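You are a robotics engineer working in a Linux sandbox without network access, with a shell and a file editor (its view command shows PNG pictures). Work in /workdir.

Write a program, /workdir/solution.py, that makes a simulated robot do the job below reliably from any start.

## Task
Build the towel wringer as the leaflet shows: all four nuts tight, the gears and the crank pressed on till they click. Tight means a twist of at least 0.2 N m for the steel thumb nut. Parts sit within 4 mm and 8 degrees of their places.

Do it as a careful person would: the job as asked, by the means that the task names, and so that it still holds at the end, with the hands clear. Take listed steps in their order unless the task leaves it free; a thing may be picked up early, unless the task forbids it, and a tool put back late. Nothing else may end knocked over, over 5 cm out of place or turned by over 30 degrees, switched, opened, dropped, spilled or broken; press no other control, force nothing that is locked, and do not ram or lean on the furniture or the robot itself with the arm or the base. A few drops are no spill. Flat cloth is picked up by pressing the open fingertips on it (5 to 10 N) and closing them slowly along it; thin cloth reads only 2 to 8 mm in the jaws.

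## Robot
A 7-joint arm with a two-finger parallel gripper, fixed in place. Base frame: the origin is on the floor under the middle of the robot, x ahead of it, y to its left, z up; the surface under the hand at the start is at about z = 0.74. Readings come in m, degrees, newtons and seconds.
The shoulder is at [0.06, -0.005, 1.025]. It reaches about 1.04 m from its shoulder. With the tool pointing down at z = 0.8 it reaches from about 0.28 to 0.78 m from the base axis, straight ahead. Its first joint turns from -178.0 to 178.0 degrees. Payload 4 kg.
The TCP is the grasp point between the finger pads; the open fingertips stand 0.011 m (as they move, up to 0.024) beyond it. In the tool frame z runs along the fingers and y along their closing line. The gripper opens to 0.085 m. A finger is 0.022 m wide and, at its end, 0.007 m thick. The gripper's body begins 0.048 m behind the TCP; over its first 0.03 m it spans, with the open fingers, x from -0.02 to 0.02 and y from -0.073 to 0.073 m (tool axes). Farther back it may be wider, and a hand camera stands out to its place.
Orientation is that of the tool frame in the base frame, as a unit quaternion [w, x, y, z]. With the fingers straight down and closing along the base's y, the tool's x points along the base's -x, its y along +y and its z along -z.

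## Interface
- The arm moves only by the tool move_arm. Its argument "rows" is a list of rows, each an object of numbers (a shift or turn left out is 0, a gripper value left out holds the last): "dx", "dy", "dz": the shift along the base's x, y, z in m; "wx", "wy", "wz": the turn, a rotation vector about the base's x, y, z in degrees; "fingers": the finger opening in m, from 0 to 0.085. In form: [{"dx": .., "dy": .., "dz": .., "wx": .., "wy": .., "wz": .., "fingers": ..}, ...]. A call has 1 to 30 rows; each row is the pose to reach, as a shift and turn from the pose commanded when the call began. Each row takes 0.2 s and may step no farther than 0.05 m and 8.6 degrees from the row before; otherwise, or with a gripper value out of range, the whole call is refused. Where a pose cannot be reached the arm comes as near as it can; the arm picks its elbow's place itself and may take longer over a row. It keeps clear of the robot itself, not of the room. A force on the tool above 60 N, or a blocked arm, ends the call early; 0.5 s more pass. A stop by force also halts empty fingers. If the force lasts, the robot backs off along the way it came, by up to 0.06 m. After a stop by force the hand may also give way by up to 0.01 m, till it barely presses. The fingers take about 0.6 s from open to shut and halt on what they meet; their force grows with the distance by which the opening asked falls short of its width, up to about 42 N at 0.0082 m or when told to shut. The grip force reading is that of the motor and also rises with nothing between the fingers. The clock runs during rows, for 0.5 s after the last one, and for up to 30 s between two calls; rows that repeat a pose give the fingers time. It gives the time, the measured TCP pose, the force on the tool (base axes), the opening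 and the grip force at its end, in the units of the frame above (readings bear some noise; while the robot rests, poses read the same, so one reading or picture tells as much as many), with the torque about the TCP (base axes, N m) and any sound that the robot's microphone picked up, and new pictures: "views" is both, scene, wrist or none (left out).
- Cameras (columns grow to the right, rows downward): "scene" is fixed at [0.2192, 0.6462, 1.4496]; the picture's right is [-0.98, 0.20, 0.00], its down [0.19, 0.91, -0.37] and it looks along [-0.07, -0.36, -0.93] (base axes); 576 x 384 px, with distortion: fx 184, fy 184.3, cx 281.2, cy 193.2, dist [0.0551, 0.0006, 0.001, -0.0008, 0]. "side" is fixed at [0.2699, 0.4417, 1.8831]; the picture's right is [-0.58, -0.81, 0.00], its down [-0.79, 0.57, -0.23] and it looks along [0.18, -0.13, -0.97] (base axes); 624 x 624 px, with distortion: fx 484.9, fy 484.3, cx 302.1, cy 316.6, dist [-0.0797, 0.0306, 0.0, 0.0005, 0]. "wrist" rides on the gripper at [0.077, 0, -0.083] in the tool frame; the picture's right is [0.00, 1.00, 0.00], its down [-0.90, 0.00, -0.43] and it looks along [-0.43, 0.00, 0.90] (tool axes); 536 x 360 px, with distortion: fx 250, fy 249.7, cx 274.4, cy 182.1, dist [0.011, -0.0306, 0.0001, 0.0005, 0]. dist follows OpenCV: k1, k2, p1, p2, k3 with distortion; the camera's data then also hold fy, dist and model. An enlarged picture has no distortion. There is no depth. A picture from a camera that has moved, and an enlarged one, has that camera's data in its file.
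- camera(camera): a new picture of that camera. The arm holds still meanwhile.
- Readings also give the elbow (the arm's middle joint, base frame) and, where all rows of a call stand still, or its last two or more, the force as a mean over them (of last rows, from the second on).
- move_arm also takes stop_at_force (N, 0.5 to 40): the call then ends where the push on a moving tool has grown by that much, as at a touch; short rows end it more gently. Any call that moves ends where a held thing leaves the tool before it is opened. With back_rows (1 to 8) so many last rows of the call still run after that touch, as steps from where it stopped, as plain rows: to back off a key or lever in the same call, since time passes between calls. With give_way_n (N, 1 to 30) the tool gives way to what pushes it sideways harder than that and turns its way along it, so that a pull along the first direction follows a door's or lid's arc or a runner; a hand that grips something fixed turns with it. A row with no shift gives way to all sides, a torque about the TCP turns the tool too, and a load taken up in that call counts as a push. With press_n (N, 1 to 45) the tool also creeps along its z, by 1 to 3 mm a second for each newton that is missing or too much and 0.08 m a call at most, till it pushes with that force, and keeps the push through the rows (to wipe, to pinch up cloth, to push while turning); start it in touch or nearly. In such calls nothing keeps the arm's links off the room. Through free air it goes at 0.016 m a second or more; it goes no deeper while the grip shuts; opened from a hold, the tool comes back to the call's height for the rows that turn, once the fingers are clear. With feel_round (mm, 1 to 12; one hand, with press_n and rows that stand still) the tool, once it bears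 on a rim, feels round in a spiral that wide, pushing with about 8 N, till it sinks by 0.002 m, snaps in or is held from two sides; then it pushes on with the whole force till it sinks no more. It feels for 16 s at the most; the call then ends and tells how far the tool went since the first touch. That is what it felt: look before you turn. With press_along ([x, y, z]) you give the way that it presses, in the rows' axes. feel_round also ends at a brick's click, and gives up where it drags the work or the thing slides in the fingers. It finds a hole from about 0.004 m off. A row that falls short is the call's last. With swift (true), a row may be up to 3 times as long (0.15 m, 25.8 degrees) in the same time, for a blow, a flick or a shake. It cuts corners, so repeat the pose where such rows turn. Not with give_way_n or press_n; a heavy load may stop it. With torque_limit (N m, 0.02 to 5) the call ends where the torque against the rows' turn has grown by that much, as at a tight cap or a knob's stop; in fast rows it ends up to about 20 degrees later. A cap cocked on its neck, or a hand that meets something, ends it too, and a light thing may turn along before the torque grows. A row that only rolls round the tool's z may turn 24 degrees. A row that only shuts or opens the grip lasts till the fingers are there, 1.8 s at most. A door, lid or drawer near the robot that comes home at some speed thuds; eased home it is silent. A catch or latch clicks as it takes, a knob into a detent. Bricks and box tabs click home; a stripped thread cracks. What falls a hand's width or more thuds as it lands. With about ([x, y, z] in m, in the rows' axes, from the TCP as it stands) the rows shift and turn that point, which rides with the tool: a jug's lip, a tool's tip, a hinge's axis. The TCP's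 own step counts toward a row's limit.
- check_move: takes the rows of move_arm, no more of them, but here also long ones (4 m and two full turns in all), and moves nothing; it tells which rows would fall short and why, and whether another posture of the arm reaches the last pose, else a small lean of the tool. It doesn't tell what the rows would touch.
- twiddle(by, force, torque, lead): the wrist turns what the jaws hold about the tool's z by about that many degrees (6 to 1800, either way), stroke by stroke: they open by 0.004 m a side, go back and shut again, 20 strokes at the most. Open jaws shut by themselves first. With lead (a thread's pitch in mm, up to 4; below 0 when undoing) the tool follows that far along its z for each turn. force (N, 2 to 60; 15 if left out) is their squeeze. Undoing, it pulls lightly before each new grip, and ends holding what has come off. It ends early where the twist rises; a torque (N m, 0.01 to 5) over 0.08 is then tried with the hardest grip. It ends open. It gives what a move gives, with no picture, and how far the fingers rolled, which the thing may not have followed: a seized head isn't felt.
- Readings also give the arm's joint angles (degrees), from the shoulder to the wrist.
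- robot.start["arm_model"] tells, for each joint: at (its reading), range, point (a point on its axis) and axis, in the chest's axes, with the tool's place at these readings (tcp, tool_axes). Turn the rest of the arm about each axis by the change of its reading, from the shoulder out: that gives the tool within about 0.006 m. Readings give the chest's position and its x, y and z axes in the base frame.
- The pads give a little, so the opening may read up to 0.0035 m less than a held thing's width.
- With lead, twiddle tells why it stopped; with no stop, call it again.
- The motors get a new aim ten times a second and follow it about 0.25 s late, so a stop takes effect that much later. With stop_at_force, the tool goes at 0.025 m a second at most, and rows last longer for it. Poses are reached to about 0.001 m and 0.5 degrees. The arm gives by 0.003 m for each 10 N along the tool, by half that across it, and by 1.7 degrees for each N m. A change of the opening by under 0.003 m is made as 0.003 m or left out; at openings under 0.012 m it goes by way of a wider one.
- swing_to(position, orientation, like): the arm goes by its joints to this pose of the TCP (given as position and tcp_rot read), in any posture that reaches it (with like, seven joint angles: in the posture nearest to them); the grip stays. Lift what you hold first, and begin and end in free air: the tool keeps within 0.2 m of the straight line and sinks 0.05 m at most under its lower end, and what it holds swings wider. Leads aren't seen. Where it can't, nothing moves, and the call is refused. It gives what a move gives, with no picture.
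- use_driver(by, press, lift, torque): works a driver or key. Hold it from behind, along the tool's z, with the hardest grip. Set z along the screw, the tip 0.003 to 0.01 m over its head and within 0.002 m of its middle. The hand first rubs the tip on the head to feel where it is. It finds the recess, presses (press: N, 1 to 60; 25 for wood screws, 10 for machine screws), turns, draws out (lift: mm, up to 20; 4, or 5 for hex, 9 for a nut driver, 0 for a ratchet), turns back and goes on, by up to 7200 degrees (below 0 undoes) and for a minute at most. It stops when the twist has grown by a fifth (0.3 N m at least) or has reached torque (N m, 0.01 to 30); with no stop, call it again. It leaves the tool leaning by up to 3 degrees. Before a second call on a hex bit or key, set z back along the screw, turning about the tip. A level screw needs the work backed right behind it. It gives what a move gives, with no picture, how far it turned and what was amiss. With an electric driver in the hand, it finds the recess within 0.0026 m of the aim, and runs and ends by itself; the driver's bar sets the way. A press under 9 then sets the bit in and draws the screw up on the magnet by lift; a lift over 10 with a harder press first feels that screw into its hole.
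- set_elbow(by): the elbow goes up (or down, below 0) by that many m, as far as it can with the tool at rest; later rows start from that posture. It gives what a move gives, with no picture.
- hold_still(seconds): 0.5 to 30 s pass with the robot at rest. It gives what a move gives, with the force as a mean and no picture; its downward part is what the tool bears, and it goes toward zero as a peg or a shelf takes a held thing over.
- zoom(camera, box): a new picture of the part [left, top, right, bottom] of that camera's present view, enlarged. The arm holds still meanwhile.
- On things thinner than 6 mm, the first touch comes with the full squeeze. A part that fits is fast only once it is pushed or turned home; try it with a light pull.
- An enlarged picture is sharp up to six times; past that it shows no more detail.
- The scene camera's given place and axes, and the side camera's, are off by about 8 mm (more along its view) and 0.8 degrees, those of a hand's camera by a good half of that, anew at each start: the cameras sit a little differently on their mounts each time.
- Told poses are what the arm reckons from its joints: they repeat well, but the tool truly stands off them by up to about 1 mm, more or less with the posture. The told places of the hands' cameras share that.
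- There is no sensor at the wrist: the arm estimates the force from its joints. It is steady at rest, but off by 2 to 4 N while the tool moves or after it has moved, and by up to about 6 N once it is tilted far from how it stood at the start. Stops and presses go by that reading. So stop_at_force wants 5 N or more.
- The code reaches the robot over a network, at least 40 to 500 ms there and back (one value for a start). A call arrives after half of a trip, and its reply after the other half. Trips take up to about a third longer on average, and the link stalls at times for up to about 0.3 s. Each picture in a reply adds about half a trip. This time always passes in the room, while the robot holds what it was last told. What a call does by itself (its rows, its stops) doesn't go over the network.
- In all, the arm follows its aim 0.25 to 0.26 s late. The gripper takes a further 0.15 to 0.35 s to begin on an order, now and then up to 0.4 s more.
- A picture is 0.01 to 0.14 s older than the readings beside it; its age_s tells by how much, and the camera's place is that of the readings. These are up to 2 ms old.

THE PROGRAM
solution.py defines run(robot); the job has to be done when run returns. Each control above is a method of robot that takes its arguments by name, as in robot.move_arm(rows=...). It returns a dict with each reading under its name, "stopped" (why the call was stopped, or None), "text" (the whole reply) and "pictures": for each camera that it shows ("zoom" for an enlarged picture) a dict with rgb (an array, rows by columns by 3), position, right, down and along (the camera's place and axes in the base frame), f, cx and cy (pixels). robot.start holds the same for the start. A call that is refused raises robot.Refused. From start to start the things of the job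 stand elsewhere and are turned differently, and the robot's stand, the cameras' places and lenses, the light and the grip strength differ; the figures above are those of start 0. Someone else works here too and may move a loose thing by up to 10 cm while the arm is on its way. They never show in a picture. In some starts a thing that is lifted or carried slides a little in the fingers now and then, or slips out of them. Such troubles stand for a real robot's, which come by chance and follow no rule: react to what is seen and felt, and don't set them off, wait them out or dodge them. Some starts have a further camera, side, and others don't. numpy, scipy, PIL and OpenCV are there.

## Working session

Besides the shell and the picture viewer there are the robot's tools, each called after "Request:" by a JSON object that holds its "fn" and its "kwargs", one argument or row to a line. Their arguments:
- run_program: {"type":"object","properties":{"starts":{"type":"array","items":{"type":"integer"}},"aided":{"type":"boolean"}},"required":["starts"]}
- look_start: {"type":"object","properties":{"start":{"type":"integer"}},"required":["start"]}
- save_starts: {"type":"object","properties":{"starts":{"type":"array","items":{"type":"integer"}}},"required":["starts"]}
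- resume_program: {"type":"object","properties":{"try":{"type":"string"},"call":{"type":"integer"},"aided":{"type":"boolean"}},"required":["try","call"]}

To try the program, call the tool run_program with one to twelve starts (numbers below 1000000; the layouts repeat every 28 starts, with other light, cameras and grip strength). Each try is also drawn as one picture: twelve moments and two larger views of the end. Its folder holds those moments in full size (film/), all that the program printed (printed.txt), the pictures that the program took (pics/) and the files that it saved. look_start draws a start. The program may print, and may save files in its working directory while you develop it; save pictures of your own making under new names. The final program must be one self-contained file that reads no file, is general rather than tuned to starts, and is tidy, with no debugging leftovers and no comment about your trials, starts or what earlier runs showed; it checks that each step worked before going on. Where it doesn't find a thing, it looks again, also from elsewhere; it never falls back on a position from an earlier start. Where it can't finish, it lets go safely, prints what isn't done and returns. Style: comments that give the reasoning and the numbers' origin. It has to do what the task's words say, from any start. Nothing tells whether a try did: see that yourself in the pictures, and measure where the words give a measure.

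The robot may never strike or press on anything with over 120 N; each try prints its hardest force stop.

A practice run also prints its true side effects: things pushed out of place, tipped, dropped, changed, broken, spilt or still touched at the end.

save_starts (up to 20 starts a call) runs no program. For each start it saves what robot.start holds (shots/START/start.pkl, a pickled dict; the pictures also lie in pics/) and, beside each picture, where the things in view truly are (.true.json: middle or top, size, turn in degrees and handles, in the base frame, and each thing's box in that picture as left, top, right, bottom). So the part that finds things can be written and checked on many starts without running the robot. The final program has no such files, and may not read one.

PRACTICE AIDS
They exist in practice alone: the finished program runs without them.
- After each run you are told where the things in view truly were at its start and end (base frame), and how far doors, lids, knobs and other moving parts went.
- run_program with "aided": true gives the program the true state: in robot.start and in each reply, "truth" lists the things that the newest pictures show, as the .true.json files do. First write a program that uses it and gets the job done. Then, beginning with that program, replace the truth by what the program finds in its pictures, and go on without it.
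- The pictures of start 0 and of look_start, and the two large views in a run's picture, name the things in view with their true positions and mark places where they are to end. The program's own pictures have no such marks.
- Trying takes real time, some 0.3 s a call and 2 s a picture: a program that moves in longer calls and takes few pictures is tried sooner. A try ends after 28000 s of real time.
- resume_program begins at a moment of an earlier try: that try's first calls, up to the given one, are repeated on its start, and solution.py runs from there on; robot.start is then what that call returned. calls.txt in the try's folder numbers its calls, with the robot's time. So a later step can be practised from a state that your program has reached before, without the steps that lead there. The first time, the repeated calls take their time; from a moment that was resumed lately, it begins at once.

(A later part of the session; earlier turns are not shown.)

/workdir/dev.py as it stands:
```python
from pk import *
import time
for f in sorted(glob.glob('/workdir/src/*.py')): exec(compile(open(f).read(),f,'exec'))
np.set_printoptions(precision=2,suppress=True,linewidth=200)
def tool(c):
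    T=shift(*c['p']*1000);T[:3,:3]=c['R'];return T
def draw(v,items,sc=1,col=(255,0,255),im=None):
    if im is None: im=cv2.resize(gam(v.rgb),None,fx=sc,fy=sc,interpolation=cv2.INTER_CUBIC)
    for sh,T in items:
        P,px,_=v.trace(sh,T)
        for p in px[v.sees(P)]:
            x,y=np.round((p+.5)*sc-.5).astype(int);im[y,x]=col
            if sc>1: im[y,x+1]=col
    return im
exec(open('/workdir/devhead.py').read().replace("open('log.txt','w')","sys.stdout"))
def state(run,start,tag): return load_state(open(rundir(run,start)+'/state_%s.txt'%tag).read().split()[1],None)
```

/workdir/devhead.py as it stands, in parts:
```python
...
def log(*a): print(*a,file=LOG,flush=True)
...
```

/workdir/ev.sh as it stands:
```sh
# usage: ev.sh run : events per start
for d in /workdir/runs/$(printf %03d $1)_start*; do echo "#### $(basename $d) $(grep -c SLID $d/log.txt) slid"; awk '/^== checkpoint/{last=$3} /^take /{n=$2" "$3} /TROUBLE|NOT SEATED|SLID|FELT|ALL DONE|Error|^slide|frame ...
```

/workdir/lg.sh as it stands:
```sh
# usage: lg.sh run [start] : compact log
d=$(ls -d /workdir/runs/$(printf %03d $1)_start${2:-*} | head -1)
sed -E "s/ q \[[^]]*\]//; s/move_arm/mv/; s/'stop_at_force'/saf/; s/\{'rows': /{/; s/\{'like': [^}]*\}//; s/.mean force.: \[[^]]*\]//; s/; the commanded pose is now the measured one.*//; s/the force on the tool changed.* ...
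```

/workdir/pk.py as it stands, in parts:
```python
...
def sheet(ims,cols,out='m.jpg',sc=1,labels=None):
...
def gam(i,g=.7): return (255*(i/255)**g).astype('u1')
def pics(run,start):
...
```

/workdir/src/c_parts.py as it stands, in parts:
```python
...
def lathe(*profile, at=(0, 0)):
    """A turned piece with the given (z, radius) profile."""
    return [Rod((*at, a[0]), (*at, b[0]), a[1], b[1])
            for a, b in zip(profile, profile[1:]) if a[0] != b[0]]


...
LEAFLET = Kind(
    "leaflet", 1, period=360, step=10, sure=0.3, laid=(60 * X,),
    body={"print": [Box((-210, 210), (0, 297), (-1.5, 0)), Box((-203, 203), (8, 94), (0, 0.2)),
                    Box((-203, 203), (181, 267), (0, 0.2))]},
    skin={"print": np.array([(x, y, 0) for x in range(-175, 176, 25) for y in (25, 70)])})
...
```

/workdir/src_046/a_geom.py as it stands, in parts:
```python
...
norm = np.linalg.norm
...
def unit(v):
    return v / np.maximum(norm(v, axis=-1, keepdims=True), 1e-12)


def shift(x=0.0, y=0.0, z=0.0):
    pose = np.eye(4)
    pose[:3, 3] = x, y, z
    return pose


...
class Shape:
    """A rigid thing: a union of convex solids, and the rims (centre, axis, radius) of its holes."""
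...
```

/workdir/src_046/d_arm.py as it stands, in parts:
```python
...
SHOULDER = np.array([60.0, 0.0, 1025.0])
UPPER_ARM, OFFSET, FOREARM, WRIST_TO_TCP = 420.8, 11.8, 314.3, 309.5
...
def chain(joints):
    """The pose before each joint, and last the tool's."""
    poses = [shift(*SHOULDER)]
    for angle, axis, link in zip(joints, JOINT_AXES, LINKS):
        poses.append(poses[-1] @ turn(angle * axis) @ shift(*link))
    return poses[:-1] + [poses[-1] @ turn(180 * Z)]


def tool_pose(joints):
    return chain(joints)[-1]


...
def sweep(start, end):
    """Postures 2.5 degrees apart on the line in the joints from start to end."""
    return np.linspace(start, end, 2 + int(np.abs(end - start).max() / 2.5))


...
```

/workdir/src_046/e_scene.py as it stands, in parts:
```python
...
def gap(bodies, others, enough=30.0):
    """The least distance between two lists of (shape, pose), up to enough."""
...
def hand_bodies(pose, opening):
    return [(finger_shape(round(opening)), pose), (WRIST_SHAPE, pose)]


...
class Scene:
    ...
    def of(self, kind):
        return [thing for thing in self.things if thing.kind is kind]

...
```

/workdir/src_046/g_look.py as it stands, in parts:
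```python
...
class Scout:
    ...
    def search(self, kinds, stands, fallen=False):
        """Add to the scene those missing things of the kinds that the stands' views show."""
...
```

```bash
cd /workdir; sh ev.sh 48 | grep -vE "slide \[|frame again" | cut -c1-130; W=170 sh lg.sh 48 160 | sed -n '/checkpoint survey/,$p' | grep -vE "^ #[0-9]+ (mv|swing_to)|^route" | head -60
```

```text
#### 048_start152 1 slid
  463 >s2 (lower roller) SLID
  571 >s4 (feed board) #347 swing_to REFUSED
  816 >s9 (spring 0.1) FELT to -2.8
  1163 >s14 (thumb nut) #740 move_arm LEFT THE TOOL
  1165 >s14 (thumb nut) TROUBLE a LEFT THE TOOL
  1441 >s17 (crank 2.3) #922 move_arm LEFT THE TOOL
  1442 >s17 (crank 2.3) TROUBLE a LEFT THE TOOL
  1574 >s18 (crank 1.7) ALL DONE
#### 048_start153 1 slid
  172 >survey (drip pan) #91 move_arm LEFT THE TOOL
  173 >survey (drip pan) TROUBLE a LEFT THE TOOL
  227 >survey (drip pan) FELT to -0.4
  333 >handy (bearing block) SLID
  744 >s9 (spring 0.1) #437 move_arm LEFT THE TOOL
  746 >s9 (spring 0.1) TROUBLE a LEFT THE TOOL
  1032 >s13 (thumb nut) #638 move_arm LEFT THE TOOL
  1034 >s13 (thumb nut) TROUBLE a LEFT THE TOOL
  1068 >s13 (thumb nut) TROUBLE the fingers read 16 mm, not 26
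  1069 >s13 (thumb nut) #661 move_arm LEFT THE TOOL
  1409 >s13 (thumb nut) #833 move_arm LEFT THE TOOL
  1411 >s13 (thumb nut) TROUBLE a LEFT THE TOOL
  1621 >s14 (thumb nut) #972 swing_to REFUSED
  1756 >s15 (gear 2.2) FELT to -1.0
  1886 >s17 (crank 2.4) FELT to -0.6
  1902 >s18 (crank 2.4) ALL DONE
#### 048_start154 0 slid
  191 >survey (drip pan) FELT to -0.1
  1110 >s15 (gear 2.4) FELT to -1.7
  1140 >s16 (gear 2.7) #728 swing_to REFUSED
  1253 >s18 (crank 4.8) ALL DONE
#### 048_start155 0 slid
  1062 >s15 (gear 2.0) FELT to -0.4
  1109 >s16 (gear 2.5) FELT to 0.4
  1172 >s18 (crank 1.7) ALL DONE
#### 048_start156 0 slid
  190 >survey (drip pan) FELT to -0.6
  299 >s1 (bearing block) #175 move_arm LEFT THE TOOL
  301 >s1 (bearing block) TROUBLE a LEFT THE TOOL
  340 >s1 (bearing block) #200 swing_to REFUSED
  749 >s9 (spring 0.1) #446 swing_to LEFT THE TOOL THUD
  750 >s9 (spring 0.1) TROUBLE a LEFT THE TOOL
  1078 >s13 (thumb nut) #668 swing_to LEFT THE TOOL
  1079 >s13 (thumb nut) TROUBLE a LEFT THE TOOL
  1196 >s14 (thumb nut) #752 move_arm LEFT THE TOOL
  1198 >s14 (thumb nut) TROUBLE a LEFT THE TOOL
  1358 >s15 (gear 2.3) #863 swing_to REFUSED
  1359 >s15 (gear 2.3) #864 move_arm LEFT THE TOOL THUD
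  1360 >s15 (gear 2.3) TROUBLE a LEFT THE TOOL
  1397 >s15 (gear 2.4) #886 swing_to REFUSED
  1445 >s16 (gear 2.4) #915 swing_to REFUSED
  1463 >s16 (gear 2.4) FELT to -0.1
  1492 >s17 (crank 3.7) #943 move_arm LEFT THE TOOL
  1494 >s17 (crank 3.7) TROUBLE a LEFT THE TOOL
  1564 >s17 (crank 4.4) #987 swing_to REFUSED
  1629 >s18 (crank 4.0) ALL DONE
#### 048_start157 0 slid
  1063 >s15 (gear 2.4) FELT to -1.0
  1143 >s17 (crank 6.4) #731 swing_to REFUSED
  1151 >s17 (crank 6.4) TROUBLE a move through free air ended early (stopped in row 2: the arm was blocked (forearm on something o
  1156 >s17 (crank 6.4) #742 swing_to REFUSED
  1187 >s17 (crank 7.5) #762 swing_to REFUSED
  1250 >s18 (crank 2.9) ALL DONE
#### 048_start158 0 slid
  1201 >s16 (gear 2.5) FELT to -0.2
  1313 >s17 (crank 3.5) FELT to -0.3
  1328 >s18 (crank 3.5) ALL DONE
#### 048_start159 0 slid
  170 >survey (drip pan) #92 move_arm LEFT THE TOOL
  172 >survey (drip pan) TROUBLE a LEFT THE TOOL
  638 >s8 (spring 0.2) TROUBLE it was no longer where it had been seen
  1163 >s16 (gear 3.5) #736 swing_to REFUSED
  1237 >s17 (crank 4.4) #780 move_arm LEFT THE TOOL
  1239 >s17 (crank 4.4) TROUBLE a LEFT THE TOOL
  1340 >s18 (crank 1.7) ALL DONE
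#### 048_start160 0 slid
  169 >survey (drip pan) TROUBLE it was no longer where it had been seen
  181 >survey (drip pan) TROUBLE the hand can't get a fitting grip on it
  193 >survey (drip pan) TROUBLE the hand can't get a fitting grip on it
  205 >survey (drip pan) TROUBLE the hand can't get a fitting grip on it
  217 >survey (drip pan) TROUBLE the hand can't get a fitting grip on it
  229 >survey (drip pan) TROUBLE the hand can't get a fitting grip on it
  241 >survey (drip pan) TROUBLE the hand can't get a fitting grip on it
  253 >survey (drip pan) TROUBLE the hand can't get a fitting grip on it
#### 048_start161 2 slid
  161 >survey (drip pan) SLID
  260 >s1 (bearing block) #151 swing_to LEFT THE TOOL THUD
  261 >s1 (bearing block) TROUBLE a LEFT THE TOOL
  456 >s4 (feed board) SLID
  546 >s6 (pressure saddle) #324 move_arm LEFT THE TOOL THUD
  547 >s6 (pressure saddle) TROUBLE a LEFT THE TOOL
  1135 >s15 (gear 2.3) FELT to 0.1
  1169 >s16 (gear 2.4) TROUBLE it was no longer where it had been seen
  1236 >s17 (crank 5.5) #783 swing_to LEFT THE TOOL THUD
  1237 >s17 (crank 5.5) TROUBLE a LEFT THE TOOL
  1322 >s17 (crank 1.9) FELT to -1.5
  1335 >s18 (crank 1.9) ALL DONE
#### 048_start162 0 slid
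  212 >handy (bearing block) TROUBLE it was no longer where it had been seen
  373 >s3 (feed board) #217 move_arm LEFT THE TOOL
  375 >s3 (feed board) TROUBLE a LEFT THE TOOL
  1072 >s14 (thumb nut) #676 swing_to LEFT THE TOOL
  1073 >s14 (thumb nut) TROUBLE a LEFT THE TOOL
  1303 >s16 (gear 2.0) #830 swing_to REFUSED
  1411 >s18 (crank 1.6) ALL DONE
#### 048_start163 2 slid
  181 >survey (drip pan) FELT to -1.4
  386 >s3 (feed board) #226 move_arm LEFT THE TOOL
  387 >s3 (feed board) TROUBLE a LEFT THE TOOL
  430 >s3 (feed board) SLID
  1130 >s15 (gear 2.6) FELT to 0.2
  1167 >s16 (gear 2.5) SLID
  1178 >s16 (gear 2.5) FELT to -1.2
  1255 >s17 (crank 2.4) FELT to -1.6
  1267 >s18 (crank 2.4) ALL DONE
== checkpoint survey call 83 real 565
take drip pan 1.6 [186.78 470.3 751.25] [23.74 0. 28.21] [ 0.34 0. -0.94] 14.0 0
 #87 zoom pic 52
close_up drip pan [188.11 475.86 740.25] [ 1.32 5.55 -0. ] [-0. -0. -0.77] 0.16 0.97
 #92 camera pic 53
 #94 camera pic 54
candidate drip pan 0.53 [112.53 502.58 751.25]
 #95 zoom pic 55
close_up drip pan [112.53 502.25 740.25] [ 0. -0.34 -0. ] [-0. -0. 0.02] 0.56 0.98
 #97 zoom pic 56
close_up drip pan [112.6 502.15 740.25] [ 0.07 -0.1 -0. ] [-0. -0. 0.05] 0.51 0.98
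lie [0.57 0.57 0.52 0.52 0.46 0.18 0.17 0.12] 0.46494671893756917 [ 0. 0. -1. 762.25]
TROUBLE it was no longer where it had been seen
 #99 camera pic 57
 #101 camera pic 58
candidate drip pan 0.56 [112.05 502.38 751.25]
 #102 zoom pic 59
close_up drip pan [111.32 502.78 762.25] [-0.73 0.41 0. ] [-0. 0. 0.07] 0.53 0.98
 #104 zoom pic 60
close_up drip pan [111. 502.8 762.25] [-0.32 0.02 0. ] [ 0. 0. -0.] 0.55 0.99
lie [0.55 0.55 0.5 0.46 0.46 0.2 0.15 0.14] 0.49880619533089915 [ 0. 0. -1. 762.25]
TROUBLE the hand can't get a fitting grip on it
 #106 camera pic 61
 #108 camera pic 62
candidate drip pan 0.56 [112.19 502.72 751.25]
 #109 zoom pic 63
close_up drip pan [112.74 502.94 762.25] [0.55 0.22 0. ] [-0. 0. -0.03] 0.51 0.99
 #111 zoom pic 64
close_up drip pan [112.6 502.72 762.25] [-0.14 -0.22 0. ] [-0. -0. 0.05] 0.52 0.99
lie [0.52 0.52 0.47 0.47 0.47 0.19 0.14 0.13] 0.4657885517682034 [ -0. 0. -1. 762.25]
TROUBLE the hand can't get a fitting grip on it
 #113 camera pic 65
 #115 camera pic 66
candidate drip pan 0.58 [111.83 502.32 751.25]
 #116 zoom pic 67
close_up drip pan [111.3 502.98 762.25] [-0.53 0.66 0. ] [-0. 0. 0.01] 0.52 0.97
 #118 zoom pic 68
close_up drip pan [111.01 503.05 762.25] [-0.3 0.07 0. ] [ 0. 0. -0.04] 0.53 0.98
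lie [0.53 0.53 0.48 0.47 0.47 0.19 0.17 0.13] 0.4820764800457222 [ 0. 0. -1. 762.25]
TROUBLE the hand can't get a fitting grip on it
 #120 camera pic 69
 #122 camera pic 70
candidate drip pan 0.52 [112.87 502.12 751.25]
 #123 zoom pic 71
close_up drip pan [112.48 502.07 740.25] [-0.39 -0.05 -0. ] [-0. -0. 0.3] 0.47 0.98
 #125 zoom pic 72
close_up drip pan [112.6 502.06 740.25] [ 0.12 -0.01 -0. ] [-0. 0. -0.01] 0.46 0.99
lie [0.53 0.53 0.46 0.46 0.41 0.19 0.15 0.13] 0.41054620996189445 [ 0. 0. -1. 762.25]
TROUBLE the hand can't get a fitting grip on it
 #127 camera pic 73
 #129 camera pic 74
candidate drip pan 0.57 [111.92 502.29 751.25]
 #130 zoom pic 75
close_up drip pan [111.18 502.93 762.25] [-0.74 0.64 0. ] [-0. 0. 0.06] 0.53 0.98
 #132 zoom pic 76
close_up drip pan [110.87 503.12 762.25] [-0.31 0.19 0. ] [ 0. 0. -0.08] 0.54 0.99
lie [0.54 0.54 0.49 0.46 0.46 0.19 0.16 0.13] 0.4906665697096508 [ -0. 0. -1. 762.25]
TROUBLE the hand can't get a fitting grip on it
 #134 camera pic 77
 #136 camera pic 78
```

```bash
cd /workdir; sed -n 1128,1200p runs/048_start157/log.txt | sed -E "s/ +/ /g; s/'stop_at_force'/saf/" | cut -c1-330; python - <<'EOF'
from pk import *
P=pics(48,160)
I=[53,55,56]
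sheet([gam(P[i]['rgb']) for i in I],3,sc=.9,labels=I)
EOF
```

```text
close_up crank [ 549.59 -213.4 750.86] [-0.12 -0.51 0.45] [ 2.1 -1.43 -0.26] 0.63 0.78
 #723 move_arm {'rows': 3, saf: 15} t 1766.2 [ 465.8 -223.9 797. ] F [-1.1, -0.4, 2.3] w 32.3 0.0 q [-4, 37, 29, 132, 40, -18, 122] 
 #724 move_arm {'rows': 10, saf: 7} t 1768.9 [ 480.1 -234.2 767. ] F [1.2, 0.9, 0.7] w 32.3 0.1 q [-5, 43, 30, 129, 38, -22, 122] 
feel [ 13.38 -9.84 -30.81] left -0.1
 #725 zoom pic 192
close_up crank [ 549.38 -213.21 751.06] [-0.2 0.19 0.19] [-0.26 -0.05 -0.13] 0.71 0.39
 #726 move_arm {'rows': 1} t 1770.7 [ 479.7 -234.3 767.1] F [0.1, 0.0, 1.0] w 18.9 35.7 q [-5, 43, 30, 129, 38, -22, 122] {'mean force': [0.35, 0.16, 1.07]}
gripped crank 18.9 [ 0.63 0.19 -0.45]
 #727 move_arm {'rows': 5, saf: 20} t 1772.4 [ 479.3 -233.4 774.4] F [1.1, -0.3, -0.8] w 18.9 35.9 q [-5, 41, 29, 129, 39, -20, 121] 
feel [0. 0. 8.] left 0.4
 #728 move_arm {'rows': 5, saf: 15} t 1775.2 [ 459. -218.6 815.7] F [-2.4, -2.4, -0.5] w 18.9 35.5 q [-5, 32, 28, 132, 42, -13, 120] 
 #729 zoom pic 193
hold [-0.4 0.2 -0.2] [ 0.1 0.4 -0.4] 0.75 [-0.4 0.2 3.5] [ 0.1 -15.1 0. ] 0.37
route 1 129.9999999999999
 #730 move_arm {'rows': 7} t 1778.4 [ 374.2 -249.5 871. ] F [-0.2, -2.5, -1.6] w 18.9 36.1 q [-29, 17, 14, 138, 63, -6, 115] 
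 #731 swing_to {'like': [-19.95, 65.82, 0.0, 57.03, 26.71, 111.03, -154.49]} REFUSED it found no way there; nothing moved
 #732 move_arm {'rows': 30} t 1785.6 [ 382.9 -373.9 863.2] F [-2.0, -2.0, 0.0] w 18.9 35.8 q [-10, 33, 33, 116, 26, 18, 65] 
 #733 move_arm {'rows': 30} t 1792.3 [ 387.4 -393.9 861.8] F [-1.5, -2.2, 0.2] w 18.9 36.0 q [4, 56, 56, 94, -4, 48, 4] 
 #734 move_arm {'rows': 30} t 1799.8 [ 396.5 -327.3 862.1] F [-2.9, -3.2, -1.4] w 18.9 35.7 q [7, 77, 76, 72, -22, 88, -65] 
 #735 move_arm {'rows': 19} t 1805.0 [ 406.2 -263.8 869.6] F [-2.9, -3.5, -1.1] w 18.9 35.5 q [6, 86, 85, 59, -29, 112, -108] 
 #736 move_arm {'rows': 6, saf: 15} t 1808.3 [ 411.4 -263.9 820. ] F [-3.7, -2.9, 1.1] w 18.9 36.2 q [5, 90, 83, 58, -33, 110, -111] {'the forearm leant on something, up to 59 N': '', 'hardest press of base, trunk or arm so far': '58 N'}
 #737 move_arm {'rows': 3, saf: 15} t 1809.5 [ 413. -264.4 817.9] F [-3.5, -2.3, 1.8] w 18.9 35.7 q [5, 90, 83, 58, -34, 110, -112] stopped in row 2: the arm was blocked (forearm on something outside); the commanded pose is now the measured one {'the forearm leant on something, up to 70 N': '', 'hardest press of base, trunk or a
 #738 move_arm {'rows': 3} t 1810.9 [ 411.1 -264.3 819.6] F [-3.4, -3.3, 1.0] w 18.9 35.9 q [5, 90, 83, 58, -33, 110, -112] {'the forearm leant on something, up to 45 N': '', 'hardest press of base, trunk or arm so far': '69 N', 'stops so far': 1}
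TROUBLE a move through free air ended early (stopped in row 2: the arm was blocked (forearm on something outside); the commanded pose is now the measured one)
 #739 move_arm {'rows': 1} t 1811.8 [ 411.1 -264.3 819.6] F [-3.4, -3.5, 0.6] w 18.9 35.4 q [5, 90, 83, 58, -33, 110, -112] {'mean force': [-3.7, -3.44, 0.74], 'the forearm leant on something, up to 45 N': '', 'hardest press of base, trunk or arm so far': '69 N', 'stops so far': 1}
route 1 72.35667065611733
 #740 swing_to {'like': [-19.94, 71.06, 0.0, 56.21, 25.89, 106.65, -156.69]} t 1816.4 [ 406.5 -263.8 812.2] F [-4.3, -3.1, -0.1] w 18.9 36.1 q [-19, 71, 4, 56, 23, 106, -155] {'the forearm leant on something, up to 47 N': '', 'hardest press of base, trunk or arm so far': '69 N', 'stops so far': 1}
 #741 swing_to {'like': [-21.24, 52.08, 1.85, 91.76, 78.96, 58.69, -62.65]} t 1822.3 [ 488.1 -461.4 876.5] F [-4.7, -4.5, -1.2] w 18.9 36.0 q [-21, 52, 3, 92, 78, 58, -62] {'hardest press of base, trunk or arm so far': '69 N', 'stops so far': 1}
 #742 swing_to {'like': [-23.79, 33.15, 0.0, 127.23, 134.52, 11.59, 29.61]} REFUSED it found no way there; nothing moved
 #743 move_arm {'rows': 30} t 1829.3 [ 519.2 -299.9 829.5] F [-0.9, -3.5, 0.3] w 18.9 35.9 q [-22, 36, 2, 120, 125, 19, 11] {'hardest press of base, trunk or arm so far': '69 N', 'stops so far': 1}
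 #744 move_arm {'rows': 8} t 1831.6 [ 480.2 -233.4 810.1] F [-0.9, -2.1, -0.6] w 18.9 35.5 q [-23, 33, 1, 127, 138, 11, 26] {'hardest press of base, trunk or arm so far': '69 N', 'stops so far': 1}
 #745 move_arm {'rows': 2, saf: 15} t 1833.0 [ 480. -233.6 798.9] F [-0.7, -1.2, 0.6] w 18.9 36.1 q [-26, 35, -2, 128, 139, 14, 25] {'hardest press of base, trunk or arm so far': '69 N', 'stops so far': 1}
 #746 move_arm {'rows': 3, saf: 15} t 1834.7 [ 480.6 -233.8 779. ] F [-1.0, 0.2, 1.1] w 18.9 36.2 q [-28, 39, -6, 128, 142, 18, 24] {'hardest press of base, trunk or arm so far': '69 N', 'stops so far': 1}
 #747 move_arm {'rows': 8, saf: 7} t 1837.0 [ 480.9 -233.9 769.4] F [-3.4, -1.4, -0.1] w 18.9 35.6 q [-29, 40, -7, 128, 143, 20, 23] {'hardest press of base, trunk or arm so far': '69 N', 'stops so far': 1}
feel [ -0. -0. -10.5] left 1.1
 #748 move_arm {'rows': 1} t 1838.4 [ 479.9 -233.5 768. ] F [-1.4, -1.2, -1.7] w 27.3 0.0 q [-30, 40, -7, 128, 143, 20, 23] {'mean force': [-1.84, -1.3, -1.11], 'hardest press of base, trunk or arm so far': '69 N', 'stops so far': 1}
 #749 move_arm {'rows': 4, saf: 15} t 1840.9 [ 480.9 -233.8 808.7] F [-0.9, -0.7, -1.8] w 27.3 0.1 q [-24, 33, 0, 127, 137, 11, 28] {'hardest press of base, trunk or arm so far': '69 N', 'stops so far': 1}
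 #750 zoom pic 194
close_up crank [ 550.01 -213.38 750.88] [ 0.31 -0.49 0.46] [ 2.04 -1.42 -0.2 ] 0.64 0.80
stopover [ 378.96 -205.78 740.31]
take crank 7.5 [ 509.4 -217.5 750.46] [61. 20.11 41.61] [ 0. -0.87 -0.5 ] 14.0 0
 #751 move_arm {'rows': 1} t 1844.0 [ 480.8 -233.8 808.4] F [-0.8, -0.9, -1.6] w 31.9 0.0 q [-24, 33, 0, 127, 137, 11, 28] {'mean force': [-0.81, -0.74, -1.76], 'hardest press of base, trunk or arm so far': '69 N', 'stops so far': 1}
 #752 move_arm {'rows': 3, saf: 15} t 1846.1 [ 457.9 -218. 817.9] F [-0.6, -2.7, 1.6] w 31.9 0.0 q [-30, 30, -6, 132, 140, 13, 25] {'hardest press of base, trunk or arm so far': '69 N', 'stops so far': 1}
 #753 zoom pic 195
close_up crank [ 550.8 -213.44 750.76] [ 0.79 -0.06 -0.12] [-0.09 -0.36 0.3 ] 0.63 0.81
 #754 move_arm {'rows': 3, saf: 15} t 1848.3 [ 465.8 -223. 799.6] F [-2.1, -1.2, 2.0] w 31.9 0.0 q [-32, 34, -9, 130, 142, 16, 24] {'hardest press of base, trunk or arm so far': '69 N', 'stops so far': 1}
 #755 move_arm {'rows': 10, saf: 7} t 1851.0 [ 479.3 -233.6 769.3] F [-2.3, 0.7, 0.7] w 31.9 0.0 q [-34, 40, -10, 128, 146, 19, 22] {'hardest press of base, trunk or arm so far': '69 N', 'stops so far': 1}
feel [ 13.63 -9.83 -30.7 ] left 0.2
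 #756 zoom pic 196
close_up crank [ 550.08 -213.6 751.25] [-0.72 -0.16 0.49] [-0.14 0.18 -0.31] 0.70 0.48
 #757 move_arm {'rows': 1} t 1852.7 [ 479.3 -233.6 769.5] F [-2.5, 0.6, 0.8] w 18.9 35.8 q [-34, 40, -10, 128, 146, 19, 22] {'mean force': [-2.37, 0.73, 0.57], 'hardest press of base, trunk or arm so far': '69 N', 'stops so far': 1}
gripped crank 18.9 [ 0.21 -0.25 -0.61]
 #758 move_arm {'rows': 5, saf: 20} t 1854.4 [ 479.4 -233.2 777.3] F [0.4, -1.5, -2.0] w 18.9 35.5 q [-33, 39, -10, 128, 145, 18, 22] {'hardest press of base, trunk or arm so far': '69 N', 'stops so far': 1}
feel [0. 0. 8.] left -0.2
 #759 move_arm {'rows': 4, saf: 15} t 1856.6 [ 479.8 -232.9 807.3] F [-2.0, -2.6, -1.8] w 18.9 35.9 q [-30, 34, -5, 127, 141, 11, 25] {'hardest press of base, trunk or arm so far': '69 N', 'stops so far': 1}
 #760 zoom pic 197
hold [ 0. -0.4 0. ] [-0.1 -0.1 0.2] 0.76 [-0. -0.2 1.3] [ 0.1 3.3 -0.1] 0.42
route 1 69.99999999999966
 #761 move_arm {'rows': 2} t 1858.6 [ 479.6 -232.8 810.3] F [-1.9, -1.6, -3.6] w 18.9 35.9 q [-29, 33, -4, 127, 141, 11, 26] {'hardest press of base, trunk or arm so far': '69 N', 'stops so far': 1}
 #762 swing_to {'like': [-24.46, 52.53, -1.95, 91.04, 83.4, 59.25, -65.11]} REFUSED it found no way there; nothing moved
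 #763 move_arm {'rows': 30} t 1865.7 [ 527.4 -459.3 876.1] F [-1.3, -2.2, 1.8] w 18.9 35.7 q [-28, 49, -7, 98, 96, 53, -48] {'hardest press of base, trunk or arm so far': '69 N', 'stops so far': 1}
 #764 move_arm {'rows': 8} t 1868.0 [ 499.3 -471.9 875.4] F [-1.1, -3.9, 0.1] w 18.9 35.5 q [-26, 53, -5, 91, 86, 61, -65] {'hardest press of base, trunk or arm so far': '69 N', 'stops so far': 1}
 #765 swing_to {'like': [-19.82, 72.06, 0.0, 54.89, 26.0, 107.91, -155.92]} t 1873.8 [ 408.2 -262.8 811.1] F [-2.1, -4.6, 1.5] w 18.9 35.9 q [-18, 72, 5, 55, 23, 107, -154] {'hardest press of base, trunk or arm so far': '69 N', 'stops so far': 1}
 #766 move_arm {'rows': 3, saf: 15} t 1875.5 [ 407.9 -262. 791. ] F [-3.1, -2.3, 2.0] w 18.9 35.9 q [-18, 74, 5, 55, 22, 105, -154] {'hardest press of base, trunk or arm so far': '69 N', 'stops so far': 1}
 #767 move_arm {'rows': 8, saf: 7} t 1877.8 [ 407.9 -262.6 781.6] F [-2.8, -3.1, 3.9] w 18.9 35.7 q [-19, 75, 3, 54, 24, 105, -155] {'hardest press of base, trunk or arm so far': '69 N', 'stops so far': 1}
feel [ -0. -0. -10.5] left 1.0
 #768 move_arm {'rows': 1} t 1879.1 [ 407.6 -262.6 780.6] F [-3.5, -3.0, 2.3] w 27.3 0.0 q [-19, 75, 3, 54, 24, 105, -155] {'mean force': [-3.06, -3.26, 3.07], 'hardest press of base, trunk or arm so far': '69 N', 'stops so far': 1}
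 #769 move_arm {'rows': 4, saf: 15} t 1881.6 [ 407.6 -262.3 821.2] F [-2.9, -2.5, -1.5] w 27.3 0.1 q [-18, 71, 4, 56, 24, 107, -154] {'hardest press of base, trunk or arm so far': '69 N', 'stops so far': 1}
 #770 zoom pic 198
close_up crank [ 378.91 -205.07 740.31] [-0.05 0.71 0.01] [0.08 0.53 0.13] 0.76 0.41
take crank 2.9 [ 383.88 -234.44 768.23] [-1.46 0. 28.38] [ 0.26 0. -0.97] 14.0 0
 #771 move_arm {'rows': 1} t 1883.2 [ 407.5 -262.3 820.9] F [-3.2, -2.5, -1.6] w 36.3 0.0 q [-18, 71, 4, 56, 24, 107, -154] {'mean force': [-3.06, -2.51, -1.51], 'hardest press of base, trunk or arm so far': '69 N', 'stops so far': 1}
route 1 130.0000000000001
```

View /workdir/m.jpg

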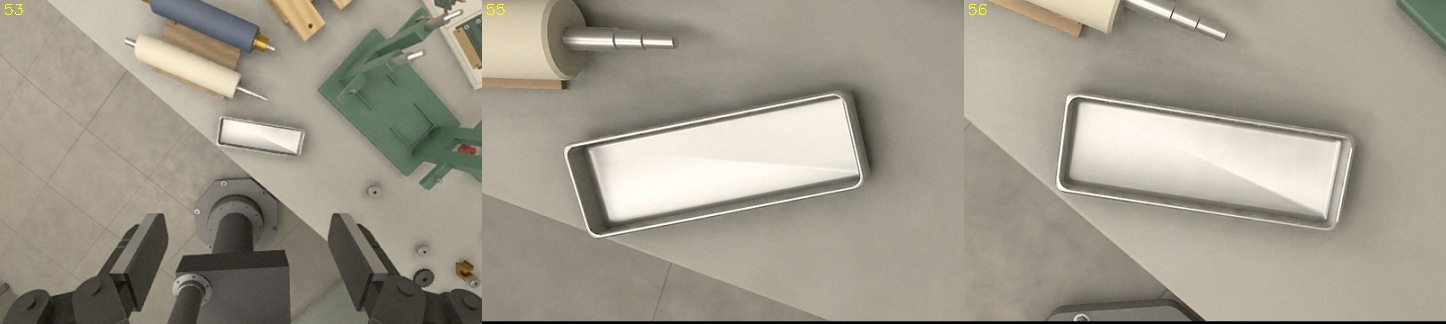

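```bash
cd /workdir; grep -l "leant\|hardest press" runs/0{3,4}*/log.txt; cat > t.py <<'EOF'
exec(open('dev.py').read())
import re
def q_of(l):
    m=re.search(r' q (\[[^]]*\])',l);return np.array(eval(m.group(1)),float) if m else None
R=[];OK=[]
for d in sorted(glob.glob('runs/03[4-9]_start*')+glob.glob('runs/04*_start*')):
    if not os.path.exists(d+'/log.txt'):continue
    L=open(d+'/log.txt').read().split('\n');q=None
    for k,l in enumerate(L):
        if 'swing_to' in l and q is not None and l.startswith('  #'):
            like=np.array(eval(re.search(r"'like': (\[[^]]*\])",l).group(1)))
            P=np.array([tool_pose(s)[:3,3] for s in sweep(q,like)]);st=P-np.linspace(P[0],P[-1],len(P))
            rec=(d[5:],q,like,norm(st,axis=1).max(),st[:,2].min(),P[0,2],P[-1,2],P[:,2].min())
            if 'REFUSED' in l:
                qs=[]
                for m in L[k+1:]:
                    if not m.startswith('  #') or 'move_arm' not in m or 'stop_at' in m: break
                    qs.append(q_of(m))
                R.append(rec);print(d[5:].replace('start',''),q.astype(int),like.astype(int),'stray %.0f %.0f z %.0f %.0f %.0f'%rec[3:],'q3',[int(x[2]) for x in qs])
            else: OK.append(rec)
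        if q_of(l) is not None:q=q_of(l)
print(len(R),len(OK));pickle.dump((R,OK),open('/tmp/sw.pkl','wb'))
EOF
python t.py | sed -E 's/ +/ /g'
```

```text
runs/034_start88/log.txt
runs/048_start157/log.txt
034_84 [ 2 8 -4 105 -15 72 109] [-23 46 0 86 -60 98 -41] stray 43 -9 z 1021 1020 1011 q3 [12, 12, 12]
034_91 [-15 23 2 79 14 77 -86] [71 37 0 99 66 91 40] stray 53 -34 z 1047 1050 1015 q3 [-24, -23]
034_95 [ -20 15 3 96 14 74 -112] [ 80 30 0 125 76 79 24] stray 77 -26 z 1020 1020 994 q3 [-28, -38]
034_95 [-29 35 -1 129 -39 60 -30] [ -63 57 0 138 -95 75 -163] stray 73 0 z 863 870 863 q3 [14, 17]
034_96 [58 14 -2 88 1 58 -1] [ 92 17 0 95 41 52 -26] stray 19 -13 z 1077 1065 1058 q3 [-6]
034_96 [ 72 49 -3 38 -25 78 72] [ 67 30 0 72 7 106 -155] stray 35 -33 z 1053 1050 1018 q3 [15, 36, 61, 62]
040_86 [ 15 28 0 100 -18 54 106] [ 23 74 0 46 -59 107 -50] stray 35 -14 z 903 900 888 q3 [7, 7, 3]
040_86 [28 50 0 81 33 59 53] [ 41 55 0 104 93 56 -157] stray 42 -2 z 817 812 812 q3 [24, 48, 62]
042_100 [ -20 67 1 24 -44 74 -104] [ -3 54 0 52 -2 79 -26] stray 31 -22 z 965 874 874 q3 [5, 4]
042_100 [ 28 18 2 97 16 67 -102] [ 87 39 0 114 71 81 26] stray 57 -28 z 994 990 965 q3 [-19, -29]
042_100 [ 2 16 0 95 15 73 -107] [ 84 34 0 113 73 82 30] stray 68 -26 z 1018 1020 993 q3 [-25, -34]
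042_100 [ -8 43 1 100 36 51 43] [ 0 65 0 71 49 85 -143] stray 10 -5 z 811 812 806 q3 [23, 45, 56]
042_103 [-24 7 1 119 -29 70 -51] [-37 39 0 90 -45 92 140] stray 14 0 z 990 990 990 q3 [-8, -23, -33]
042_103 [-19 43 2 100 35 51 43] [ -11 65 0 71 49 85 -143] stray 9 -5 z 811 812 807 q3 [24, 46, 58]
042_104 [ 91 12 -1 110 59 42 -50] [ 80 26 0 80 33 66 -109] stray 15 0 z 1057 1053 1053 q3 [5]
042_104 [ -2 37 -5 107 -51 31 107] [ 22 83 0 20 -49 110 -59] stray 94 0 z 842 840 840 q3 [4, 5, 6]
042_105 [ 78 33 2 108 16 54 -146] [ 49 27 0 122 -37 35 118] stray 37 -13 z 842 840 828 q3 [-20, -43, -63, -70]
042_105 [ 2 44 -1 76 -10 72 -38] [ 8 67 0 62 -49 101 141] stray 26 -20 z 872 870 851 q3 [-26, -52, -62]
042_105 [ -23 43 -53 118 -111 -18 -34] [ 7 33 -26 91 -14 40 -49] stray 115 0 z 845 944 845 q3 [-25, -14]
042_106 [-18 39 0 81 -18 58 87] [-21 72 0 50 -60 104 -49] stray 36 -27 z 897 900 871 q3 [6, 3]
042_110 [ 34 25 3 125 24 42 -138] [ 1 21 0 133 -42 30 124] stray 46 -14 z 842 840 827 q3 [-19, -42, -63, -70]
042_110 [-34 40 -3 92 -18 48 94] [-43 69 0 72 -47 100 -27] stray 40 -32 z 839 840 808 q3 [8, 8]
042_110 [-38 20 0 114 -1 61 -1] [-42 62 0 77 -48 101 149] stray 27 -13 z 903 900 889 q3 [-22, -49, -50]
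042_111 [ -11 49 5 90 36 69 -143] [ -3 40 0 116 81 43 33] stray 35 0 z 838 840 838 q3 [-10, -20, -23]
042_98 [ -12 17 4 94 14 74 -109] [ 82 28 0 129 77 78 21] stray 64 -27 z 1016 1020 990 q3 [-27, -40]
042_99 [ 22 26 -2 105 0 64 -4] [ 9 65 0 63 -51 102 139] stray 33 -15 z 898 900 884 q3 [-24, -49]
044_112 [ 3 8 -3 105 -15 71 110] [-23 46 0 86 -60 98 -41] stray 43 -11 z 1020 1020 1009 q3 [13, 12, 12]
044_113 [-16 54 1 74 31 62 56] [ -4 57 0 97 91 55 -151] stray 42 -1 z 807 811 806 q3 [25, 49, 62]
044_114 [29 50 0 82 33 59 53] [ 41 55 0 103 93 56 -156] stray 42 -1 z 813 811 811 q3 [24, 49, 62]
044_115 [-76 37 0 98 -30 63 -51] [-77 62 0 65 -21 108 160] stray 12 -5 z 871 870 865 q3 [-20, -40, -57]
044_115 [ -43 25 6 76 7 92 -142] [ 48 25 0 125 72 82 28] stray 50 -28 z 1049 1050 1022 q3 [-23, -39, -40]
044_116 [-55 48 1 80 31 62 55] [ -40 50 0 109 91 57 -156] stray 41 -2 z 841 840 839 q3 [24, 49, 64]
044_119 [-14 23 2 78 14 77 -86] [71 37 0 98 66 91 40] stray 52 -35 z 1053 1050 1017 q3 [-23, -23]
044_131 [-27 8 3 118 -27 73 -47] [-37 39 0 90 -45 92 140] stray 11 0 z 989 990 989 q3 [-8, -23, -33]
044_131 [-19 43 2 100 35 51 44] [ -11 65 0 71 49 85 -143] stray 9 -5 z 811 811 806 q3 [24, 46, 57]
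048_152 [ 73 62 -2 11 -25 91 67] [ 67 29 0 73 8 105 -154] stray 39 -25 z 1049 1050 1025 q3 [13, 33, 58]
048_153 [ -18 42 -4 127 -103 39 -14] [-13 58 0 74 -48 67 129] stray 50 0 z 812 810 810 q3 [-4, -11]
048_154 [ -13 16 3 94 14 74 -110] [ 82 28 0 129 78 78 21] stray 64 -29 z 1023 1020 993 q3 [-27, -40]
048_156 [ -20 66 1 26 -45 75 -102] [ -3 53 0 53 -2 79 -25] stray 31 -22 z 968 875 875 q3 [6, 6]
048_156 [ 27 18 1 97 16 67 -102] [ 87 39 0 113 71 82 26] stray 57 -28 z 993 990 964 q3 [-2]
048_156 [ 3 15 1 96 15 73 -107] [ 87 35 0 112 71 83 30] stray 66 -26 z 1020 1020 994 q3 [-25, -32]
048_156 [ 24 16 1 100 15 68 -109] [ 84 38 0 114 74 80 26] stray 66 -24 z 992 990 967 q3 [-20, -28]
048_156 [ -7 43 2 100 35 51 44] [ 0 65 0 71 49 85 -143] stray 9 -5 z 811 811 806 q3 [24, 46, 58]
048_157 [-29 17 14 138 63 -6 115] [ -19 65 0 57 26 111 -154] stray 140 -10 z 871 870 861 q3 [33, 56, 76, 85]
048_157 [-21 52 3 92 78 58 -62] [-23 33 0 127 134 11 29] stray 73 0 z 876 810 810 q3 [2, 1]
048_157 [-29 33 -4 127 141 11 26] [-24 52 -1 91 83 59 -65] stray 77 0 z 813 876 813 q3 [-7, -5]
048_159 [-30 6 3 127 -27 67 -42] [-37 42 0 92 -45 89 143] stray 13 0 z 960 960 960 q3 [-6, -25, -35]
048_162 [-18 38 1 81 -18 58 87] [-21 72 0 50 -60 104 -49] stray 37 -28 z 905 900 875 q3 [5, 3]
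48 3828
```

```bash
cd /workdir; grep -m2 "leant\|hardest press" runs/034_start88/log.txt | cut -c1-300; cat > t2.py <<'EOF'
exec(open('dev.py').read())
import re
def q_of(l):
    m=re.search(r' q (\[[^]]*\])',l);return np.array(eval(m.group(1)),float) if m else None
for d in sorted(sum([glob.glob('runs/%s_start*'%a) for a in sys.argv[1:]],[])):
    if not os.path.exists(d+'/log.txt'):continue
    L=open(d+'/log.txt').read().split('\n');fb=False;rows=[];what=''
    for k,l in enumerate(L):
        if l.startswith('take'):what=l.split()[1]
        if 'swing_to' in l: fb='REFUSED' in l
        q=q_of(l)
        if q is not None and not fb:
            c=chain(q);e=c[3][:3,3];w=c[5][:3,3]
            n=unit(w-SHOULDER);up=unit(Z-n*n[2]);r=e-SHOULDER;r=r-n*(r@n);sw=np.degrees(np.arctan2(r@np.cross(n,up),r@up))
            rows.append((e[2],abs(sw),w[2],k+1,what,q.astype(int).tolist()))
    a=min(rows);b=max(rows,key=second);c=min(rows,key=itemgetter(2))
    print(d[5:],'elbow %.0f'%a[0],a[3:5],'| swivel %.0f ez %.0f'%(b[1],b[0]),b[3:],'| wrist %.0f'%c[2],c[3:5])
EOF
python t2.py 044 048
```

```text
  #839 move_arm {'rows': 3, 'stop_at_force': 15} t 2088.8 [ 269.4 -578.2  793.6] F [0.9, 0.0, -0.6] w 18.7 38.8 q [-44, 88, 4, 32, 58, 103, -128]  {'the forearm leant on something, up to 26 N': ''}
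  #840 move_arm {'rows': 8, 'stop_at_force': 7} t 2091.2 [ 270.3 -581.9  792.1] F [0.6, -1.3, 1.1] w 18.7 39.2 q [-44, 89, 4, 31, 58, 102, -128]  {'the forearm leant on something, up to 48 N': '', 'hardest press of base, trunk or arm so far': '48 N'}
044_start112 elbow 1098 (456, 'feed') | swivel 78 ez 1226 (949, 'thumb', [-19, 63, -97, 87, 62, 97, 81]) | wrist 901 (1178, 'gear')
044_start113 elbow 1070 (1090, 'gear') | swivel 59 ez 1270 (871, 'thumb', [-18, 56, -74, 68, 53, 90, 98]) | wrist 898 (1100, 'gear')
044_start114 elbow 1078 (1007, 'thumb') | swivel 66 ez 1251 (906, 'thumb', [93, 56, 82, 74, -55, 92, -52]) | wrist 899 (1304, 'crank')
044_start115 elbow 1082 (473, 'feed') | swivel 70 ez 1251 (990, 'thumb', [36, 56, 91, 87, -56, 93, -44]) | wrist 905 (1255, 'gear')
044_start116 elbow 1070 (507, 'feed') | swivel 71 ez 1252 (940, 'thumb', [-72, 59, -90, 83, 59, 93, 86]) | wrist 906 (1239, 'gear')
044_start117 elbow 1155 (273, 'bearing') | swivel 12 ez 1435 (2, '', [-3, 14, -39, 82, 9, 87, 145]) | wrist 1046 (467, 'feed')
044_start118 elbow 1106 (481, 'feed') | swivel 75 ez 1246 (924, 'thumb', [-3, 60, -98, 97, 59, 93, 76]) | wrist 903 (1289, 'gear')
044_start119 elbow 1077 (438, 'feed') | swivel 68 ez 1258 (789, 'thumb', [-10, 58, -87, 81, 57, 92, 88]) | wrist 932 (1217, 'crank')
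044_start120 elbow 1105 (447, 'feed') | swivel 68 ez 1304 (2, '', [124, -50, 78, 96, 49, 95, 133]) | wrist 902 (1282, 'gear')
044_start121 elbow 1076 (1096, 'gear') | swivel 68 ez 1246 (875, 'thumb', [15, 60, -83, 69, 59, 94, 94]) | wrist 899 (1223, 'crank')
044_start122 elbow 1067 (484, 'feed') | swivel 70 ez 1258 (918, 'thumb', [-28, 58, -90, 85, 58, 92, 85]) | wrist 903 (1225, 'gear')
044_start131 elbow 1183 (1090, 'gear') | swivel 75 ez 1252 (873, 'thumb', [-41, 59, -100, 101, 58, 93, 74]) | wrist 896 (1268, 'crank')
048_start152 elbow 1076 (563, 'feed') | swivel 70 ez 1264 (994, 'thumb', [10, 57, -93, 92, 57, 92, 81]) | wrist 902 (1545, 'crank')
048_start153 elbow 1105 (1842, 'crank') | swivel 70 ez 1264 (975, 'thumb', [-1, 57, -93, 93, 57, 91, 81]) | wrist 899 (1881, 'crank')
048_start154 elbow 1189 (1196, 'crank') | swivel 69 ez 1264 (785, 'thumb', [-17, 57, -92, 92, 57, 91, 82]) | wrist 901 (1098, 'gear')
048_start155 elbow 1098 (399, 'feed') | swivel 67 ez 1264 (824, 'thumb', [6, 57, -88, 85, 57, 91, 86]) | wrist 898 (1045, 'gear')
048_start156 elbow 1106 (295, 'bearing') | swivel 68 ez 1264 (937, 'thumb', [-4, 57, -88, 84, 57, 91, 87]) | wrist 903 (1605, 'crank')
048_start157 elbow 1133 (1192, 'crank') | swivel 70 ez 1252 (981, 'thumb', [-17, 59, -90, 85, 58, 93, 85]) | wrist 903 (1239, 'crank')
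048_start158 elbow 1092 (482, 'feed') | swivel 73 ez 1252 (831, 'thumb', [-13, 59, -95, 93, 58, 93, 80]) | wrist 904 (1299, 'crank')
048_start159 elbow 1183 (1118, 'gear') | swivel 76 ez 1245 (905, 'thumb', [-41, 60, -101, 101, 58, 94, 74]) | wrist 900 (1324, 'crank')
048_start160 elbow 1333 (151, 'drip') | swivel 30 ez 1414 (2, '', [-24, 24, -68, 82, 22, 89, 138]) | wrist 1108 (151, 'drip')
048_start161 elbow 1128 (1118, 'gear') | swivel 68 ez 1264 (900, 'thumb', [8, 57, -89, 86, 57, 91, 85]) | wrist 902 (1128, 'gear')
048_start162 elbow 1084 (1257, 'gear') | swivel 59 ez 1269 (902, 'thumb', [46, 53, 75, 70, -50, 90, -99]) | wrist 900 (1269, 'gear')
048_start163 elbow 1085 (1163, 'gear') | swivel 60 ez 1245 (1052, 'thumb', [2, 60, -71, 52, 55, 95, 106]) | wrist 934 (1212, 'crank')
```

```bash
cd /workdir; cat > t.py <<'EOF'
exec(open('dev.py').read())
import re
FA=Shape(lathe((0,48),(FOREARM,48)),step=10)
def names(w): return [(t.kind.name,t.body) for t in w.scene.things]+[('fix',b) for b in w.scene.fixtures]
for run,st,tag,q in ((34,88,'s17',[-44, 88, 4, 32, 58, 103, -128]),(48,157,'s17',[5, 90, 83, 58, -33, 110, -111])):
    w=state(run,st,tag);q=np.array(q,float);c=chain(q)
    fa=c[4]@shift(z=-FOREARM)
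    print(c[3][:3,3],c[5][:3,3],w.scene.frame.centre,w.scene.of(LEAFLET)[0].centre)
    print(sorted([(round(gap([(FA,fa)],[b],80),1),n) for n,b in names(w)])[:3],sorted([(round(gap(hand_bodies(c[-1],19),[b],80),1),n) for n,b in names(w)])[:3])
def q_of(l):
    m=re.search(r' q (\[[^]]*\])',l);return np.array(eval(m.group(1)),float) if m else None
for d in sorted(glob.glob('runs/04[248]_start*')):
    run,st=int(d[5:8]),int(d.split('start')[1])
    if not os.path.exists(d+'/state_s15.txt'):continue
    w=state(run,st,'s15');L=open(d+'/log.txt').read().split('== checkpoint handy')[1].split('\n');R=[]
    B=[(n,b) for n,b in names(w) if n in('frame','leaflet','bridge')]
    for k,l in enumerate(L):
        if l.startswith('take'):what=l.split()[1]
        q=q_of(l)
        if q is not None:
            c=chain(q)
            if c[5][2,3]<1070: R+=[(round(gap([(FA,c[4]@shift(z=-FOREARM))],[b],80)),n,what) for n,b in B]
    print(d[5:],min(R),end='; ')
EOF
python t.py
```

```text
[ 362.51 -292.17 1038.86] [ 550.23 -489.6   882.12] [ 564.88 -267.89  841.15] [ 829.31 -407.11  869.18]
[(np.float64(9.7), 'thumb nut'), (np.float64(11.9), 'bridge'), (np.float64(19.2), 'frame')] [(np.float64(10.1), 'fix'), (np.float64(24.0), 'crank'), (np.float64(69.3), 'feed board')]
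[ 480.1    26.35 1013.29] [ 669.08 -222.68  980.8 ] [524.47  79.08 841.31] [803.86  95.5  869.34]
[(np.float64(14.9), 'thumb nut'), (np.float64(17.2), 'frame'), (np.float64(17.3), 'thumb nut')] [(np.float64(39.9), 'crank'), (np.float64(65.3), 'fix'), (80, 'bearing block')]
042_start100 (57, 'bridge', 'bearing'); 042_start102 (43, 'frame', 'feed'); 042_start103 (38, 'frame', 'crank'); 042_start104 (56, 'frame', 'pressure'); 042_start105 (3, 'bridge', 'crank'); 042_start106 (34, 'frame', 'thumb'); 042_start107 (53, 'frame', 'feed'); 042_start110 (25, 'frame', 'crank'); 042_start111 (67, 'bridge', 'feed'); 042_start98 (49, 'bridge', 'crank'); 042_start99 (70, 'frame', 'feed'); 044_start112 (53, 'frame', 'feed'); 044_start113 (58, 'frame', 'feed'); 044_start114 (18, 'bridge', 'thumb'); 044_start115 (62, 'bridge', 'feed'); 044_start116 (7, 'bridge', 'crank'); 044_start118 (80, 'bridge', 'feed'); 044_start119 (62, 'bridge', 'feed'); 044_start120 (62, 'bridge', 'thumb'); 044_start121 (49, 'frame', 'feed'); 044_start122 (63, 'frame', 'feed'); 044_start131 (37, 'frame', 'crank'); 048_start152 (63, 'frame', 'crank'); 048_start153 (70, 'frame', 'crank'); 048_start154 (54, 'bridge', 'crank'); 048_start155 (71, 'frame', 'feed'); 048_start156 (56, 'bridge', 'bearing'); 048_start157 (17, 'frame', 'crank'); 048_start158 (41, 'bridge', 'feed'); 048_start159 (51, 'frame', 'crank'); 048_start161 (51, 'frame', 'feed'); 048_start162 (49, 'frame', 'feed'); 048_start163 (54, 'frame', 'feed'); 
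```

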